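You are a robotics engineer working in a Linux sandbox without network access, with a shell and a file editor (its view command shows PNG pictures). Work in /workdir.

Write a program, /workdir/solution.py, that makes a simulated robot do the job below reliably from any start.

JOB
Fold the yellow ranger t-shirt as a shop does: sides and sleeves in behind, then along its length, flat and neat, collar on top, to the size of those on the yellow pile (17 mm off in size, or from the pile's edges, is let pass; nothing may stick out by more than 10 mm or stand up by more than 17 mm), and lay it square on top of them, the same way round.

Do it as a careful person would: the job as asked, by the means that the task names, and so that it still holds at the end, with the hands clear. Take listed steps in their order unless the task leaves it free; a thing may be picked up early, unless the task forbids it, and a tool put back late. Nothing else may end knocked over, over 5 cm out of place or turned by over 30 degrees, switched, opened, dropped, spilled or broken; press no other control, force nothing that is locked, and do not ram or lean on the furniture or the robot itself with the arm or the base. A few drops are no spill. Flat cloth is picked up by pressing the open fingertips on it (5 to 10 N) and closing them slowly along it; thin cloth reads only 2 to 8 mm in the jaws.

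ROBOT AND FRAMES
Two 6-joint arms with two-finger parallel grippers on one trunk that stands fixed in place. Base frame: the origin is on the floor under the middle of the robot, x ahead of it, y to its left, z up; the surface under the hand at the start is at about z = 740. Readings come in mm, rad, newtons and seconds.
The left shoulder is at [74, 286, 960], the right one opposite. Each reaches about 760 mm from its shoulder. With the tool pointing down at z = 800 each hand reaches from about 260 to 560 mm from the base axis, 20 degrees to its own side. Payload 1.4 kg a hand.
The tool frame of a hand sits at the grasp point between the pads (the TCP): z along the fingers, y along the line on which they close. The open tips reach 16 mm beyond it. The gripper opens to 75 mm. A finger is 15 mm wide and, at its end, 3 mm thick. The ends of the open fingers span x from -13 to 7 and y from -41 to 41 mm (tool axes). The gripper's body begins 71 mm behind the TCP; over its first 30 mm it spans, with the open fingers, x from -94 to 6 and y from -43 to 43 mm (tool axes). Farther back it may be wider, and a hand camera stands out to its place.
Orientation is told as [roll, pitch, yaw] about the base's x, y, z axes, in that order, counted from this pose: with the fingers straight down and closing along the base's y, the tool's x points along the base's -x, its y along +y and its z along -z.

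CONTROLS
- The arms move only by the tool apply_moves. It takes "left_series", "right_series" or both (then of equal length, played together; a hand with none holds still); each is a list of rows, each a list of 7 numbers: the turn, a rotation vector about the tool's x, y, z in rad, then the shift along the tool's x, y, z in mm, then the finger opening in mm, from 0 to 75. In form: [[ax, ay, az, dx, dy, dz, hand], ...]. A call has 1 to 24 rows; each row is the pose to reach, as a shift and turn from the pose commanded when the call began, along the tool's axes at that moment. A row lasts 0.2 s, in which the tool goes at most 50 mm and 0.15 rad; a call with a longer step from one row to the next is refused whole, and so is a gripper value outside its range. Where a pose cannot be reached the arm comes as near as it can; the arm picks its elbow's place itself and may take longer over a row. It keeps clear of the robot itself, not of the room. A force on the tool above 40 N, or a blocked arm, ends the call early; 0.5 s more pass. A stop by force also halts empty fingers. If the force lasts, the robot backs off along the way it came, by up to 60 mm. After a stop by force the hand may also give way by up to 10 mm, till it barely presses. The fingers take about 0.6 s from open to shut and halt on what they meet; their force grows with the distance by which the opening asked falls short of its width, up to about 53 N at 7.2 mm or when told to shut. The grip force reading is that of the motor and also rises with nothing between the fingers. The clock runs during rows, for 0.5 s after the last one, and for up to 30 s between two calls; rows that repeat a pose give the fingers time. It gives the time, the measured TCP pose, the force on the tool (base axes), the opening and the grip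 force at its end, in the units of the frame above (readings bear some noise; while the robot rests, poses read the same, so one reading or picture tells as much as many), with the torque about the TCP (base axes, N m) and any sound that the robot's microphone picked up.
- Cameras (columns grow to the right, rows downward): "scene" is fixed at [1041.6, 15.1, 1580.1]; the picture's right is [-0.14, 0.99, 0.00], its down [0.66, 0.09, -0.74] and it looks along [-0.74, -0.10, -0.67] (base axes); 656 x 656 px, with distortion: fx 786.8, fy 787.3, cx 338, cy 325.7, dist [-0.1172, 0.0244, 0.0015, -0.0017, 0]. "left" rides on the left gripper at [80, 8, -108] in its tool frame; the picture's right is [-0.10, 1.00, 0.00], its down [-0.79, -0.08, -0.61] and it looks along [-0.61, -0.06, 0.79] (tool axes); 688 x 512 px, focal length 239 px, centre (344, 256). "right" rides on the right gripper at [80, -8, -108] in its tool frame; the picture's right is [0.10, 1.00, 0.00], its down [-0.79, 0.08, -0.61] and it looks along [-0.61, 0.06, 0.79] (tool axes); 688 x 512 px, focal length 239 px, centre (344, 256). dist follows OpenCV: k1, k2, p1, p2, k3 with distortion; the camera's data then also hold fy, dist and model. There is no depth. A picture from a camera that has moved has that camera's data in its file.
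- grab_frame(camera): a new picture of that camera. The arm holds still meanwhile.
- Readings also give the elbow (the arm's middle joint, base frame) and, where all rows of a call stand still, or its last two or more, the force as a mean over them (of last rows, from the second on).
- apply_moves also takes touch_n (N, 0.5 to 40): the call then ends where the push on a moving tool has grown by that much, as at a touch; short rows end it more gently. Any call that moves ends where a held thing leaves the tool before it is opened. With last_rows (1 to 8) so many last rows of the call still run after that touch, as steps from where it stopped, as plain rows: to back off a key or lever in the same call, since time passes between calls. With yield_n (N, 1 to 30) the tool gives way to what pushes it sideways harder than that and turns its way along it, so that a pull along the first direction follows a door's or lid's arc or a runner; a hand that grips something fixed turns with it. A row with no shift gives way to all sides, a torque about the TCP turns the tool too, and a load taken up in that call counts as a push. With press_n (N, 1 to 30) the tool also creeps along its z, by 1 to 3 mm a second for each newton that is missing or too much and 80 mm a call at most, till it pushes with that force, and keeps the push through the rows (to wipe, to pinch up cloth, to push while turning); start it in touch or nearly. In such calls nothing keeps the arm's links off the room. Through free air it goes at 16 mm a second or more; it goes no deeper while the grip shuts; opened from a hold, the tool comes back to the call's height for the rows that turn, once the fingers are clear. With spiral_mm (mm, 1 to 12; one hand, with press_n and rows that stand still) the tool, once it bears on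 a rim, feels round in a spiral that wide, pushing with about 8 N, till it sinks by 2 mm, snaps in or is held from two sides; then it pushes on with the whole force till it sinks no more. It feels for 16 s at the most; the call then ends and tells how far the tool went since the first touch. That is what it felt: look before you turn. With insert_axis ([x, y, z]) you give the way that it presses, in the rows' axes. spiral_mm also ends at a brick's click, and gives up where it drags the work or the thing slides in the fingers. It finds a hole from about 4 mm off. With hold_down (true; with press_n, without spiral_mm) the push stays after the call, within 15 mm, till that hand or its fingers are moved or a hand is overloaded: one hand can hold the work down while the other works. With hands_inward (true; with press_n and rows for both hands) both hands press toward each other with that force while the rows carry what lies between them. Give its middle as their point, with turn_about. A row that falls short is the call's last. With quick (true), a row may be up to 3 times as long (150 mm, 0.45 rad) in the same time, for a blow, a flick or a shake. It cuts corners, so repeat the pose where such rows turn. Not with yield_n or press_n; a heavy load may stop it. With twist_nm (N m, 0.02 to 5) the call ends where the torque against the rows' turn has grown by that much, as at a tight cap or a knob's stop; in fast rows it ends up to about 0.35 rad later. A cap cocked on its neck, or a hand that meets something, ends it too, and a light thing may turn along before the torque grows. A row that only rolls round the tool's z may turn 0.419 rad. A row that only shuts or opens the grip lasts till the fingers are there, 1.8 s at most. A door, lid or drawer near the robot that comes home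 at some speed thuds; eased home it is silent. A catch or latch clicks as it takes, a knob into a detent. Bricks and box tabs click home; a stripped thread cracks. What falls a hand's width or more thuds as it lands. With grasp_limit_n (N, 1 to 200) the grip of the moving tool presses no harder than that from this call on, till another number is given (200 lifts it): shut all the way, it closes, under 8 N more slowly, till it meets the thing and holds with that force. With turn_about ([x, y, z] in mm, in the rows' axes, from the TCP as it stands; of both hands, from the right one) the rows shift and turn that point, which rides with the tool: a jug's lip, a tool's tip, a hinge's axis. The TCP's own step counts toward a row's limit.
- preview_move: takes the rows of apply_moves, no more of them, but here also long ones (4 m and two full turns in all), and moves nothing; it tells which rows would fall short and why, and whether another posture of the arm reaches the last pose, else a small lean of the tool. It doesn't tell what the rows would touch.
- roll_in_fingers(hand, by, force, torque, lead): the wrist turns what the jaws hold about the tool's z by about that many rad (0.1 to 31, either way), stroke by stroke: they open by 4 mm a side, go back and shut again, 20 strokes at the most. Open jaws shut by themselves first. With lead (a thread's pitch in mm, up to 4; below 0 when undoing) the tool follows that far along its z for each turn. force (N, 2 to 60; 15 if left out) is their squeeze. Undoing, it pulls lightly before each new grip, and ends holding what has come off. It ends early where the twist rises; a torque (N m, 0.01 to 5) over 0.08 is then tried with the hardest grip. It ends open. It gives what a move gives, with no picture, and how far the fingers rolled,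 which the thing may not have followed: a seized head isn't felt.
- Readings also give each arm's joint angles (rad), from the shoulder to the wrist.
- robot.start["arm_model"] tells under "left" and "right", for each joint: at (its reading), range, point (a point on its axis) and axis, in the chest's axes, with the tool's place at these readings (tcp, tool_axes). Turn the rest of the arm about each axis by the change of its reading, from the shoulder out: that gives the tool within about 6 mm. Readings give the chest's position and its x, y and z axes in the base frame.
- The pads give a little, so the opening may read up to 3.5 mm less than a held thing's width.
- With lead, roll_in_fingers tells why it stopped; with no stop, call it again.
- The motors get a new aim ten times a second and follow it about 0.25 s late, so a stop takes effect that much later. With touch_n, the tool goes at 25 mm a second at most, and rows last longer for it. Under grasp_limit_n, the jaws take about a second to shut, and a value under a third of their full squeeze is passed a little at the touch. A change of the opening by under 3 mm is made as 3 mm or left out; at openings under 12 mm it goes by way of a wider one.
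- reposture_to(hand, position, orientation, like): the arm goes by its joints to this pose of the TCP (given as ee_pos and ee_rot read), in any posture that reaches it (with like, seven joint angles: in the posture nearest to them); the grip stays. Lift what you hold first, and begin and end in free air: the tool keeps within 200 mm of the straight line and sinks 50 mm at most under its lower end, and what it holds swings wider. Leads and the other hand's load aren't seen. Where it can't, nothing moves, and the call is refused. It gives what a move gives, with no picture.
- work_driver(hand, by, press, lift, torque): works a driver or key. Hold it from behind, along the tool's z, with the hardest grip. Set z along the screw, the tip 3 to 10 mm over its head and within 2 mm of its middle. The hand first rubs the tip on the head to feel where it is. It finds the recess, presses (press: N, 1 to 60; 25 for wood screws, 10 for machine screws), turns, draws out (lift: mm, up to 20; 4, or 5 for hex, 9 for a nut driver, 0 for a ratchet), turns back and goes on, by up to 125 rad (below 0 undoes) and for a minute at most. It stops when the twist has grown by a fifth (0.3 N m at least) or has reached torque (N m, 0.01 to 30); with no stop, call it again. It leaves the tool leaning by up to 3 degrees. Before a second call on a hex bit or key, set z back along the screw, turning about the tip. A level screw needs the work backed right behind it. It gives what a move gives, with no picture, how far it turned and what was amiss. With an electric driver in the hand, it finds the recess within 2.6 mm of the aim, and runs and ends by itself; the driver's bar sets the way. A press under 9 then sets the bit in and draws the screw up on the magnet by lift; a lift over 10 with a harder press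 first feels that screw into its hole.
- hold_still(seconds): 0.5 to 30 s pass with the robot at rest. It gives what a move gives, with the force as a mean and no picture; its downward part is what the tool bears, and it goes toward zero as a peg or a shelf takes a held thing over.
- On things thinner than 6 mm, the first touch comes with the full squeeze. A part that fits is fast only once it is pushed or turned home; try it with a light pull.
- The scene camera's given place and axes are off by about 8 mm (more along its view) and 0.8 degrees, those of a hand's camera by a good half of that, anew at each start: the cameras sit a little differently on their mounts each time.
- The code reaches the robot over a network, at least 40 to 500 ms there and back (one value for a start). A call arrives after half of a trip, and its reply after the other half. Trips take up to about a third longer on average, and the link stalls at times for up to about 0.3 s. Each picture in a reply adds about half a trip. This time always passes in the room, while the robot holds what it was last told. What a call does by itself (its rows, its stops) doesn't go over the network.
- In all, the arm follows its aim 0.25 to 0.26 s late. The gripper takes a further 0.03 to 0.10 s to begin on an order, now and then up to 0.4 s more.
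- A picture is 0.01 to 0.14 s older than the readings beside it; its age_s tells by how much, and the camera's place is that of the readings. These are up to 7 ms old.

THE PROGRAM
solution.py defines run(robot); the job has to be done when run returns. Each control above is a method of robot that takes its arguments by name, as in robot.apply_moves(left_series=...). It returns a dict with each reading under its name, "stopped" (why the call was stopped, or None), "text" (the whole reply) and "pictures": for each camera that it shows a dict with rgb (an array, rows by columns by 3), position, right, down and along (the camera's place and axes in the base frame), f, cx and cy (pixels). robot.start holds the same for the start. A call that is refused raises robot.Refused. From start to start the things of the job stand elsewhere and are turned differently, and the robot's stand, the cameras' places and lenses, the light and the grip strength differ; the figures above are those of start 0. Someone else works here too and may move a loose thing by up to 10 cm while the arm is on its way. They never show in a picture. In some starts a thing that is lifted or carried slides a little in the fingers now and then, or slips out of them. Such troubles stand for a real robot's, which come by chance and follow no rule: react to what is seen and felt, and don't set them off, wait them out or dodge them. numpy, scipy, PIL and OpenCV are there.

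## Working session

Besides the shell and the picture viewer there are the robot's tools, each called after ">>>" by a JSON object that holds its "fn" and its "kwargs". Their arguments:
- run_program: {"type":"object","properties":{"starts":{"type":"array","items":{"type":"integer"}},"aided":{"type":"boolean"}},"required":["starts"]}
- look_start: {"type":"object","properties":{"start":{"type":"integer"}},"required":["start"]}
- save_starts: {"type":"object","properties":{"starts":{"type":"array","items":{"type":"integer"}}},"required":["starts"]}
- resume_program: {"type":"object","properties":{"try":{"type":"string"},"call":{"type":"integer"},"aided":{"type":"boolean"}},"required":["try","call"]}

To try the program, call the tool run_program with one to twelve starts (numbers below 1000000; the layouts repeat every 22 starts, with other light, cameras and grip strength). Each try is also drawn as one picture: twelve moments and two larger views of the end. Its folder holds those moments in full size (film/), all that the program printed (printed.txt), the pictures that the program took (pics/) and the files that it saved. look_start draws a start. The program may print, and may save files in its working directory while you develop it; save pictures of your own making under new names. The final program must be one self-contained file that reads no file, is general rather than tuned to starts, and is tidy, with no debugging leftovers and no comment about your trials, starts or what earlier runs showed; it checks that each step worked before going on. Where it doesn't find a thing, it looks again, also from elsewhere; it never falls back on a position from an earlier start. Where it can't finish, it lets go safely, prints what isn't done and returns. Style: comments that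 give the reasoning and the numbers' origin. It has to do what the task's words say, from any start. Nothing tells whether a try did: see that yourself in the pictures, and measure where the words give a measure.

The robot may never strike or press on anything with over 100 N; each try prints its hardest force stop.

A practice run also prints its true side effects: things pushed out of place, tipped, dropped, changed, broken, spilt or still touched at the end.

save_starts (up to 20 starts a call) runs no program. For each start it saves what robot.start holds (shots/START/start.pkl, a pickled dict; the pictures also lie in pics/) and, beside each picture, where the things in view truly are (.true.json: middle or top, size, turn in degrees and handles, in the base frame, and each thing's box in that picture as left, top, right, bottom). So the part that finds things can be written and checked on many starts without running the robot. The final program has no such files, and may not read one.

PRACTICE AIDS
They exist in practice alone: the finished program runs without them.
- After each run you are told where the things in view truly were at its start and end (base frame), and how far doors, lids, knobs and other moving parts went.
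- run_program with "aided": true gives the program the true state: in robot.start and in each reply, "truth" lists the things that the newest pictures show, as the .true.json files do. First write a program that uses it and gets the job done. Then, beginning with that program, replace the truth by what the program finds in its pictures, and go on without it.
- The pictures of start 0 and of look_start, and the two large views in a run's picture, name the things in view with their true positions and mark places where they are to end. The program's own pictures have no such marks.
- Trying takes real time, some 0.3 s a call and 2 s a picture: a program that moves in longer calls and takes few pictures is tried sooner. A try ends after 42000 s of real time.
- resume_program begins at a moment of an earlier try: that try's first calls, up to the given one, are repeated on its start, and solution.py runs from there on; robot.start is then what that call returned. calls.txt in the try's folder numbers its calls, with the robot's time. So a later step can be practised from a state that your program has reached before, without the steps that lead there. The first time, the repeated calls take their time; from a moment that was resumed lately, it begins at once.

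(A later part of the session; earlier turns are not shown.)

View /workdir/dev/m.png

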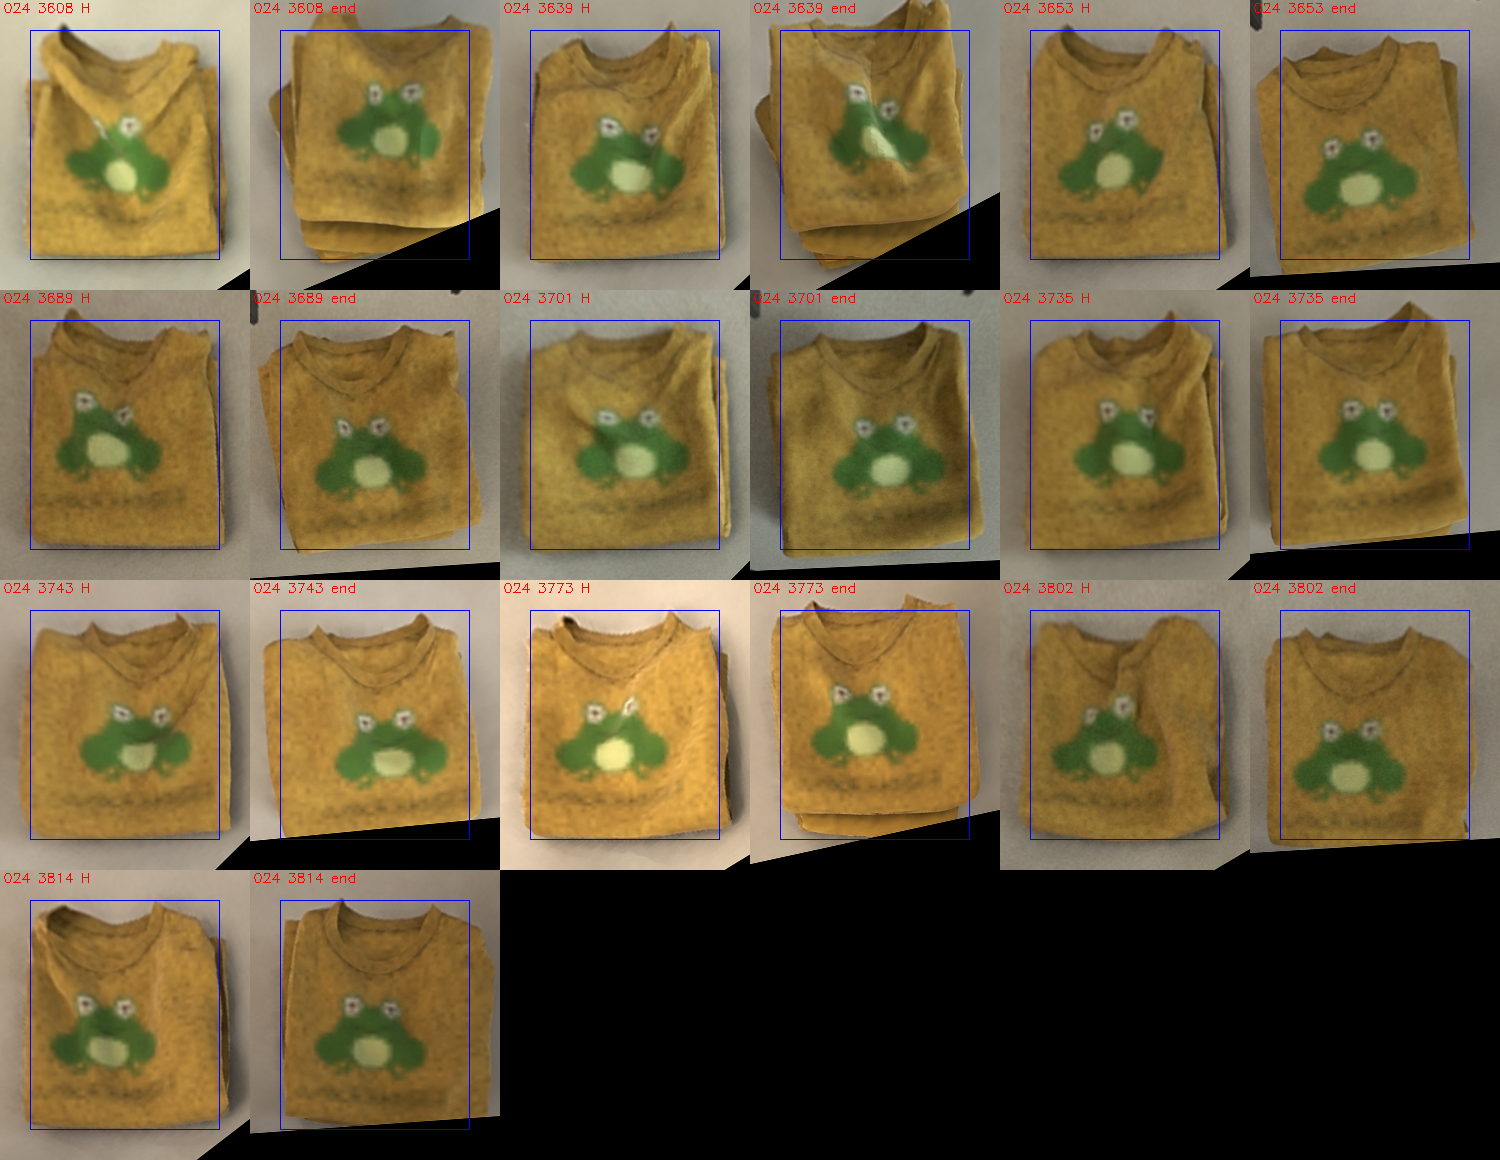

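```bash
cd /workdir; wc -l src/*.py; cat src/d_job.py
```

```text
  162 src/a_geom.py
  263 src/b_vision.py
  266 src/c_rig.py
  387 src/d_job.py
   61 src/dev.py
   96 src/hybrid.py
   16 src/look_test.py
   14 src/prev_test.py
 1265 total
# ----------------------------------------------------------------------- job

class Job:
    def __init__(self, robot):
        self.rig = Rig(robot)
        self.first_views = [View(hand, robot.start['pictures'][hand.name]) for hand in self.rig.hands]
        self.pile = None

    # ---- finding things

    def find_shirt(self):
        """Find the spread shirt, and calibrate both hands on it."""
        rig = self.rig
        guess = SPREAD.search(self.first_views, TABLE)[0].at(220, 0)
        for spot in (np.clip(guess, (380, -200), (540, 200)), (450, 0), (450, 200), (450, -200)):
            for hand in rig.hands:
                hand.recalibrate(NO_ERROR)
            views = [rig.look(hand, np.array(spot, float), rad(-75 * hand.side)) for hand in rig.hands]
            shirt, score = SPREAD.search(views, TABLE)
            D.say('search', shirt, score)  #dev
            if score < 0.5:
                continue
            shirt = calibrate(views, shirt)
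            # Views from several sides and heights tell the joints' offsets apart.
            for hand in rig.hands[::-1]:
                for a, b, yaw, distance in ((200, 0, 45, 440), (60, 120, 10, 270), (320, 150, -60, 270)):
                    views.append(rig.look(hand, shirt.at(a, b * hand.side), rad(yaw * hand.side), distance))
            shirt = calibrate(views, shirt)
            outlines = [view.outline(TABLE)[:2] for view in views]
            seen = SPREAD.fit(shirt, *map(np.vstack, zip(*outlines)), reach=())[1]
            # A view that disagrees means that the shirt was moved meanwhile.
            agree = min(SPREAD.agreement(shirt, *outline) for outline in outlines)
            D.say('shirt', shirt, 'seen', seen, 'agree', agree)  #dev
            if seen > 0.85 and agree > 0.6:
                self.shirt, self.views = shirt, views
                return
        raise Failed('the spread shirt was not found')

    def find_pile(self, taken):
        """Find the pile and the way its collars point; taken outlines other cloth."""
        views, z = self.first_views + self.views, PILE_TOP - 12
        spot = self.pile.middle if self.pile else ON_PILE.search(views, z, [taken])[0].origin
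        for spot, yaw in ((spot, 0), (spot, -50), ((400, -450), 50), ((400, -650), 0)):
            view = self.rig.look(self.rig.right, np.array(spot, float), rad(yaw), 380, z)
            rough, score = ON_PILE.search([view], z, [taken])
            if score > 0.5 and norm(rough.origin - spot) > 40:
                view = self.rig.look(self.rig.right, rough.origin, rad(yaw), 380, z)
                rough, score = ON_PILE.search([view], z, [taken])
            frog = view.print_middle(rough.origin, PILE_TOP)
            D.say('pile search', rough, score, frog)  #dev
            if score < 0.6 or frog is None:
                continue
            points, normals, _ = view.outline(z)
            near = (abs(rough.local(points)) < 140).all(1) & ((normals * (points - rough.origin)).sum(1) > 50)
            # The print lies 30 mm from the middle, away from the collar.
            pile = Oblong(points[near], normals[near], rough.angle)
            pile = Oblong(points[near], normals[near], bearing(pile.middle - frog))
            D.say('pile', pile, pile.local(frog).round())  #dev
            if (abs([pile.length, pile.width] - FOLDED) < 30).all():
                self.pile = pile
                return
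        raise Failed('the pile was not found')

    def cloth_seen(self, xy, z, yaw, reach):
        """Edge points and normals of the shirt round a place, from a new picture."""
        view = self.rig.look(self.rig.right, xy, yaw, 440, z)
        points, normals, _ = view.outline(z)
        off_pile = np.ones(len(points), bool)
        for height in (TABLE, (TABLE + PILE_TOP) / 2, PILE_TOP):
            q = self.pile.local(view.on_plane(view.edge, height)) - [FOLDED[0] / 2, 0]
            off_pile &= (abs(q) > FOLDED / 2 + 15).any(1)
        keep = off_pile & (norm(points - xy) < reach)
        return points[keep], normals[keep]

    # ---- folding

    def fold_line(self, side):
        """The least awkward grips on one side's fold line: their strain, side, and a station for each hand."""
        rig, shirt = self.rig, self.shirt
        total, grips = 0, {}
        # Each hand grips as near its end of the line, as square to it and as upright as it can.
        for hand, places in zip((rig.right, rig.left)[::side], ((40, 50, 60, 70), (380, 365, 350, 335))):
            options = []
            for a, twist, lean in product(places, rad([0, 15, 30]), rad(np.arange(-24, 41, 4))):
                yaw = shirt.angle + side * twist
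                k = np.r_[shirt.at(a, side * FOLD_LINE), TABLE, yaw, lean * unit(yaw)]
                beyond = -min(0, hand.slack(k), hand.clearance(moved(k, z=-25)))
                options.append((abs(a - places[0]) / 100 + twist + 2 * lean**2 + 20 * beyond, k))
            strain, grips[hand] = min(options, key=lambda option: option[0])
            total += strain
        return total, side, grips

    def pinch_up(self, grips, opening, anchor=np.zeros(2), least=2.4):
        """Pinch, and try again wider and harder with a hand that has too little in its jaws."""
        for more in range(4):
            self.rig.pinch(grips, opening + 3 * more, anchor, press=7 + more)
            grips = {hand: k for hand, k in grips.items() if hand.gap < least}
            if not grips:
                return
            self.rig.play({hand: [(hand.key, opening)] * 2 for hand in grips})
        raise Failed('the fingers got no hold of the cloth')

    def turn_over(self):
        """Pick the shirt up along one fold line and lay it down on its face: that side ends behind."""
        rig, shirt = self.rig, self.shirt
        _, side, grips = min(map(self.fold_line, (1, -1)))
        self.side = side
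        self.hem_hand, self.collar_hand = hem_hand, collar_hand = grips
        D.say('side', side, [(shirt.local(k[:2]).round(), np.degrees(k[3:]).round()) for k in grips.values()])  #dev
        aside = {hem_hand: side * shirt.v * rad(35), collar_hand: 0}
        rig.park(collar_hand)
        for hand, k in grips.items():
            rig.jump(hand, hand.station(k[:2], TABLE + 60, k[3], k[4:]))
            self.pinch_up({hand: k}, 46)
            if hand is hem_hand:
                # The near hand leans out of the way of the other arm.
                rig.go({hand: [hand.station(hand.key[:2], TABLE + 15, k[3], k[4:] + aside[hand])]})
        a_hem, a_collar = (shirt.local(k[:2])[0] for k in grips.values())
        half, middle = (a_collar - a_hem) / 2, (grips[hem_hand][:2] + grips[collar_hand][:2]) / 2
        # The shirt is laid across the table, where both hands reach all of it.
        pile_edge = max(self.pile.at(a, FOLDED[1] / 2)[1] for a in (0, FOLDED[0]))
        self.work_y = max(0, pile_edge + 272)
        angle = rad(80) * side
        laid = Frame(np.array([490, self.work_y + 5]) - 215 * unit(angle), angle)
        back, inward = side * laid.v, -side * shirt.v
        end = laid.at(a_hem + half, 0) - back * (FOLD_LINE - 23)
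        hang = end + 380 * back

        def both(steps):
            ways = {hem_hand: [], collar_hand: []}
            for xy, share, height in steps:
                yaw = shirt.angle + share * (angle - shirt.angle)
                for hand, end_a in ((hem_hand, -half), (collar_hand, half)):
                    lean = (grips[hand][4:] + aside[hand]) * (1 - share) * (hand is hem_hand)
                    ways[hand].append(hand.station(xy + end_a * unit(yaw), TABLE + height,
                                                   grips[hand][3] + yaw - shirt.angle, lean))
            return ways

        rig.go(both([(middle + 10 * inward, 0, 50), (middle + 40 * inward, 0.15, 180),
                     ((middle + hang) / 2 + 25 * inward, 0.55, 310), (hang, 1, 365)]), speed=170, dwell=2)
        D.say('held', hem_hand.gap, collar_hand.gap)  #dev
        rig.go(both([(hang + (end + 15 * back - hang) * s, 1, 10 + 310 * (1 - s)) for s in (.1, .25, .5, .75, 1)]
                    + [(end, 1, 3)]))
        rig.release(rig.hands, -back, sweep=12)
        self.shirt = laid

    def fold_second_side(self):
        """Fold the near side and its sleeve over the back, to the width of the pile's shirts."""
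        rig, side = self.rig, self.side
        points, normals = self.cloth_seen(self.shirt.at(215, 140 * side), TABLE + 2, self.shirt.angle - side * np.pi / 2, 400)
        D.name('S')  #dev
        open_half = side * self.shirt.local(points)[:, 1] > -45
        shirt, seen = SPREAD.fit(self.shirt, points[open_half], normals[open_half])
        q, n = shirt.local(points) * [1, side], shirt.local(normals + shirt.origin) * [1, side]
        first = [-np.median(q[(abs(q[:, 0] - a) < 50) & (n[:, 1] < -0.7) & (q[:, 1] < 0), 1]) for a in (70, 340)]
        sleeve = q[(abs(q[:, 0] - 340) < 60) & (q[:, 1] < 300)]
        tip = sleeve[sleeve[:, 1] > sleeve[:, 1].max() - 4].mean(0)
        D.say('after S', shirt, 'seen', seen, 'first', np.round(first), 'tip', tip.round())  #dev
        if seen < 0.3 or tip[1] < 215 or not all(75 < b < 120 for b in first):
            raise Failed('the shirt did not come to lie flat on its face')
        out = side * shirt.v
        folds = np.clip(FOLDED[1] - np.array(first) + [3, 6], 88, 114)
        edges = {self.hem_hand: shirt.at(35, side * 166), self.collar_hand: shirt.at(tip[0] - 10, side * (tip[1] - 8))}
        held, yaws = {}, {self.hem_hand: shirt.angle, self.collar_hand: shirt.angle - side * np.pi}
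        rig.bring({hand: hand.station(edge - 10 * out, TABLE + 60, yaws[hand]) for hand, edge in edges.items()})
        for hand, edge in edges.items():
            offset = rig.view(hand).edge_beyond(edge, out, TABLE)
            D.say('edge', hand.name, offset)  #dev
            # No more than 30 mm of the edge go into the jaws: so short a piece springs flat again.
            held[hand] = edge + ((offset or 0) - 30) * out
            self.pinch_up({hand: hand.station(held[hand] + 20 * out, TABLE, yaws[hand], level=True)}, 40, -out, least=1.5)
        ways = {}
        for (hand, xy), fold, rest in zip(held.items(), folds, (4, 9)):
            a, b = shirt.local(xy) * [1, side]
            radius = b - fold
            ways[hand] = [hand.station(shirt.at(a, side * (fold + radius * np.cos(np.pi * s) + 4 * s)),
                                       TABLE + rest * s + (0.6 * radius + 8) * np.sin(np.pi * s), yaws[hand])
                          for s in np.linspace(0.2, 1, 8)]
        rig.go(ways, speed=120)
        rig.release(rig.hands, -out, sweep=22)
        self.shirt = shirt

    def measure_strip(self, expected):
        strip = Oblong(*self.cloth_seen(expected.at(215, 0), TABLE + 5, (expected.angle - rad(30)) % np.pi - rad(60), 300), expected.angle)
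        D.say('strip', strip, [(round(strip.side_at(a, 1)), round(strip.side_at(a, -1))) for a in (40, 215, 380)])  #dev
        return strip

    def swing_round(self):
        """Slide the strip round under two fingertips, till the collar points at the robot."""
        rig, side = self.rig, self.side
        strip = self.measure_strip(self.shirt)
        D.name('B')  #dev
        angle = rad(186) * side
        goal = np.array([460, max(-35 * side, self.work_y - 22 if self.work_y else -35)])

        def ends(s, heights):
            now = Frame(strip.at(215, 0) * (1 - s) + goal * s, strip.angle + (angle - strip.angle) * s)
            stretch = 4 * min(4 * s, 1)
            collar, hem = self.collar_hand, self.hem_hand
            return {collar: collar.station(now.at(160 + stretch, 0), heights[collar], now.angle - side * np.pi,
                                           (0, -side * rad(15) * s)),
                    hem: hem.station(now.at(-180 - stretch, 0), heights[hem],
                                     strip.angle - side * np.pi / 2 + (angle - strip.angle) * 0.7 * s)}

        stations = ends(0, {self.collar_hand: TABLE + 6, self.hem_hand: TABLE + 2})
        rig.bring({hand: moved(k, z=60) for hand, k in stations.items()})
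        heights = rig.touch_down(stations, load=10, opening=13)
        steps = [ends(s, heights) for s in np.linspace(0.1, 1, 10)]
        rig.go({hand: [step[hand] for step in steps] for hand in rig.hands}, speed=120)
        rig.go({hand: [hand.station(hand.key[:2], hand.key[2] + 70, hand.key[3], hand.key[4:])] for hand in rig.hands})
        angle -= rad(10) * side
        self.shirt = Frame(goal - 215 * unit(angle), angle)

    def fold_in_half(self):
        """Take the shoulders and lay them over onto the hem."""
        rig = self.rig
        strip = self.measure_strip(self.shirt)
        D.name('R')  #dev
        ahead = wrap(strip.angle - np.pi)
        grabbed, inset, lift, pull, height, rest, tilt, sweep, dip, over, wider = D.var('H', (28, 22, 170, 50, 120, 18, 25, 20, 5, 12, 4))
        opening = grabbed + 12
        across = {hand: strip.side_at(385, -hand.side) + inset * hand.side for hand in rig.hands}

        def station(hand, a, z, level=False, wider=0, tilt=0):
            # The hands stand side by side only if they lean apart.
            return hand.station(strip.at(a, across[hand] - wider * hand.side), z, ahead - hand.side * np.pi / 2,
                                hand.side * strip.v * rad(33) + strip.u * rad(tilt), level)

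        held = {}
        rig.bring({hand: station(hand, 425, TABLE + 60, wider=20) for hand in rig.hands})
        for hand in rig.hands:
            offset = rig.view(hand).edge_beyond(strip.at(430, across[hand]), strip.u, TABLE + 2)
            D.say('edge', hand.name, offset)  #dev
            held[hand] = 430 + (offset or 0) - grabbed
        self.pinch_up({hand: station(hand, a + opening / 2, TABLE + 1, level=True, tilt=-dip) for hand, a in held.items()},
                      opening, -strip.u, least=1.5)
        D.shot(rig, 'heldH', 'left')  #dev
        # Lifting draws the strip nearer, so that the hem comes well within reach.
        rig.go({hand: [station(hand, a + da, TABLE + z, wider=wider) for da, z in (
            (0.3 * pull, 0.5 * lift), (pull, lift), (-60, (lift + height) / 2), (-130, height))] for hand, a in held.items()}, speed=120)
        drawn = [rig.view(hand).edge_beyond(strip.at(70, 0), -strip.u, TABLE, reach=90) for hand in rig.hands]
        D.name('halfH')  #dev
        D.say('drawn', drawn)  #dev
        hem = 70 - np.mean([x for x in drawn if x is not None] or [70 - pull - 0.4 * lift])
        ways = {}
        for hand, a in held.items():
            end = hem + 414 - over - a
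            ways[hand] = [station(hand, a, TABLE + z, wider=wider, tilt=tilt * share) for a, z, share in (
                (end + 70, 0.75 * height, 0.3), (end + 15, 0.3 * height + 14, 0.8), (end, rest, 1))]
        rig.go(ways, speed=120)
        rig.release(rig.hands, -strip.u, sweep=sweep, opening=30)
        self.shirt = Frame(strip.at(hem + 220, 0), ahead)

    def measure_packet(self):
        packet = Oblong(*self.cloth_seen(self.shirt.at(110, 0), TABLE + 10, rad(30), 220), self.shirt.angle)
        D.say('packet', packet)  #dev
        return packet

    # ---- onto the pile

    def off_pile(self, points):
        """How far points lie outside the pile's outline."""
        return norm(np.maximum(abs(self.pile.local(points) - [FOLDED[0] / 2, 0]) - FOLDED / 2, 0))

    def headroom(self, hand, k):
        """How far the hand's body and camera stay above the table and the pile, less a margin."""
        p, R = pose_of(k)
        points = p + HAND_CORNERS @ R.T
        ground = np.clip(PILE_TOP - 2 * np.maximum(self.off_pile(points[:, :2]) - 20, 0), TABLE, None)
        return (points[:, 2] - ground).min() - 8

    def lay_on_pile(self):
        rig, hand = self.rig, self.rig.right
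        self.find_pile(self.shirt.world(np.array([(-20, 120), (260, 120), (260, -120), (-20, -120)])))
        packet, pile = self.measure_packet(), self.pile
        D.name('H')  #dev
        depth, lift, ell, longest, off, probe = D.var('T', (45, 60, 175, 200, 44, 0))
        lean = rad(55)
        grip = np.array([0, max(packet.side_at(30, -1), -98)]) + (5 + depth) * unit(rad(40))
        p0 = packet.world(grip)
        p1 = pile.world(grip + [(pile.length - packet.length) / 2 - 4, 3])

        def jaws(xy, z, heading, opening, lean, plain=False):
            """The lower fingertip at xy, z."""
            k = np.r_[xy, z, heading + inward - np.pi / 2 + roll, unit(heading + inward) * lean]
            k[:3] += pose_of(k)[1][:, 1] * opening / 2
            return k if plain else hand.station(k[:2], k[2], k[3], k[4:])

        options = []
        for inward, roll, last in product(rad([40, 30, 20, 10, 0]), rad([0, 15]), rad([45, 35, 25])):
            depth = grip[0] / np.cos(inward) - 4 * np.sin(2 * inward)
            start, away = packet.world(grip - (depth + 24) * unit(inward)), p1 - (depth + 28) * unit(pile.angle + inward)
            ks = [jaws(start, z, packet.angle, 60, lean, True) for z in (TABLE - 10, TABLE + 60)] + [
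                jaws(p1, PILE_TOP + 12, pile.angle, 0, last, True), jaws(away, PILE_TOP + 15, pile.angle, 38, last, True)]
            ease = min(self.headroom(hand, moved(ks[0], z=10)) / 200, *(min(hand.slack(k), hand.clearance(k)) for k in ks))
            options.append((min(ease, 0) * 10 + (inward - roll) * .3 + last * .5, inward, roll, last, depth, ease))
        _, inward, roll, last, depth, ease = max(options)
        D.say('OPT', np.degrees([inward, roll, last]).round(), round(ease, 2))
        start = packet.world(grip - (depth + 24) * unit(inward))
        at = lambda xy, z, opening=60: jaws(xy, z, packet.angle, opening, lean)
        rig.jump(hand, at(start, TABLE + 60))
        z = rig.touch_down({hand: at(start, TABLE)}, load=0, opening=60, depth=12)[hand] - at(start, 0)[2]
        rig.skim(hand, at(start, z + 2), at(p0, z + 2))
        D.shot(rig, 'under', 'right')
        rig.play({hand: [(at(p0, z - 3 + (60 - width) * 0.1, width), width) for width in (50, 40, 30, 18, 0, 0)]})
        D.say('PINCH right T op 60 gap', hand.gap)
        off = rad(off)
        first, final = packet.angle + off, pile.angle + off
        Q0, Q1 = p0 + unit(first) * ell, p1 + unit(final) * ell
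        Qb = Q1 + unit(final) * 25
        entry = (bearing(Q0 - Qb) + final) / 2

        def plan(lead):
            Qa = Qb + unit(entry) * lead
            way = [(Q0, first + (bearing(Q0 - Qa) - first) * s) for s in (.25, .5, .75)]
            way += [((1 - s)**2 * Q0 + 2 * s * (1 - s) * Qa + s**2 * Qb, bearing((1 - s) * (Q0 - Qa) + s * (Qa - Qb))) for s in np.linspace(0, 1, 11)]
            way += [(Qb, entry + (final - entry) * s) for s in (.33, .66, 1)] + [(Q1, final)]
            path = []
            for Q, heading in way:
                xy = Q - unit(heading) * ell
                gap = self.off_pile(xy)
                z = min(max(PILE_TOP + lift - 0.7 * max(gap - 30, 0), TABLE + 40), PILE_TOP + 12 + min(28, norm(xy - p1)) + 0.3 * norm(Q - Qb) * (norm(xy - p1) > 26))
                k = jaws(xy, z, heading - off, 0, last if gap < 30 else rad(45))
                path.append(moved(k, z=max(0, -self.headroom(hand, k))))
            return path

        for lead in range(longest, 39, -20):
            path = plan(min(lead, 0.55 * norm(Q0 - Qb)))
            if min(map(hand.slack, path)) > -0.02:
                break
        D.say('WAY', lead, np.round(path)[::2, :3].astype(int).tolist(), round(min(map(hand.slack, path)), 2), 'turn', np.degrees(entry - final).round(), 'room', round(min(self.headroom(hand, k) for k in path)))
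        path = [jaws(p0, TABLE + 25, packet.angle, 0, rad(55))] + path
        if probe:
            for a, b in ((0, 5), (5, 9), (9, 13), (13, 15), (15, 18)):
                rig.go({hand: path[a:b]}, speed=120)
                D.shot(rig, 'probe', 'right'); D.say('PROBE planned', np.degrees(hand.key[3] - inward - roll + np.pi / 2).round())
        else:
            rig.go({hand: path}, speed=120)
        D.shot(rig, 'down', 'right')
        k, w = hand.key, unit(pile.angle + inward)
        c = pose_of(k)[1][:, 1]
        c = c * np.sign(c[2])
        wide = moved(k, 14 * c[:2], 14 * c[2])
        rig.play({hand: [(moved(k, 6 * c[:2], 6 * c[2]), 22), (wide, 38), (wide, 38)]})
        rig.go({hand: [hand.station(wide[:2] - w * d, wide[2] + z, wide[3], wide[4:] * share) for d, z, share in ((20, 0, 1), (depth + 10, 3, 1), (depth + 28, 10, 1), (depth + 30, 50, .7), (depth + 15, 100, .4))]}, speed=120)
        self.placed = True

    def measure_placed(self):
        pile, z = self.pile, PILE_TOP + 14
        points, normals, _ = self.rig.look(self.rig.right, pile.middle, pile.angle + rad(D.var('Y', 0)), 350, z).outline(z)
        D.name('end')  #dev
        near = norm(points - pile.middle) < 200
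        placed = Oblong(points[near], normals[near], pile.angle)
        D.say('placed', placed, 'off', pile.local(placed.middle).round(), np.degrees(placed.angle - pile.angle).round(1))
        return placed

    def square_up(self):
        rig, hand, pile = self.rig, self.rig.right, self.pile
        placed = self.measure_placed()
        spots = [(a, -78) for a in (150, 85, 25)] + [(a, 78) for a in (25, 85, 150)]
        stations = [moved(hand.station(placed.at(a, b), PILE_TOP + 62, pile.angle), z=-60) for a, b in spots]
        rig.jump(hand, moved(stations[0], z=60))
        rig.go({hand: [moved(k, z=z) for k in stations for z in (50, 20, -4, 20, 50)]}, opening=14, speed=120)
        self.measure_placed()
        rig.look(hand, pile.middle, rad(60), 300, PILE_TOP)
        D.name('end2')


FOLD_LINE = 100


def run(robot):
    D.V = D.start // 22
    try:
        job, done = D.resume(robot)
        if not job:
            job = Job(robot)
            job.find_shirt()
            job.find_pile(job.shirt.world((SHIRT - [220, 0]) * 1.1 + [220, 0]))
        for step in STEPS[done:]:
            D.save(job, step)
            if step == D.var('STOP', 0):
                job.measure_packet(); D.name('H')
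                break
            getattr(job, step)()
    except Exception as e:
        D.say(traceback.format_exc()); print('EXC', str(e)[:80])
```

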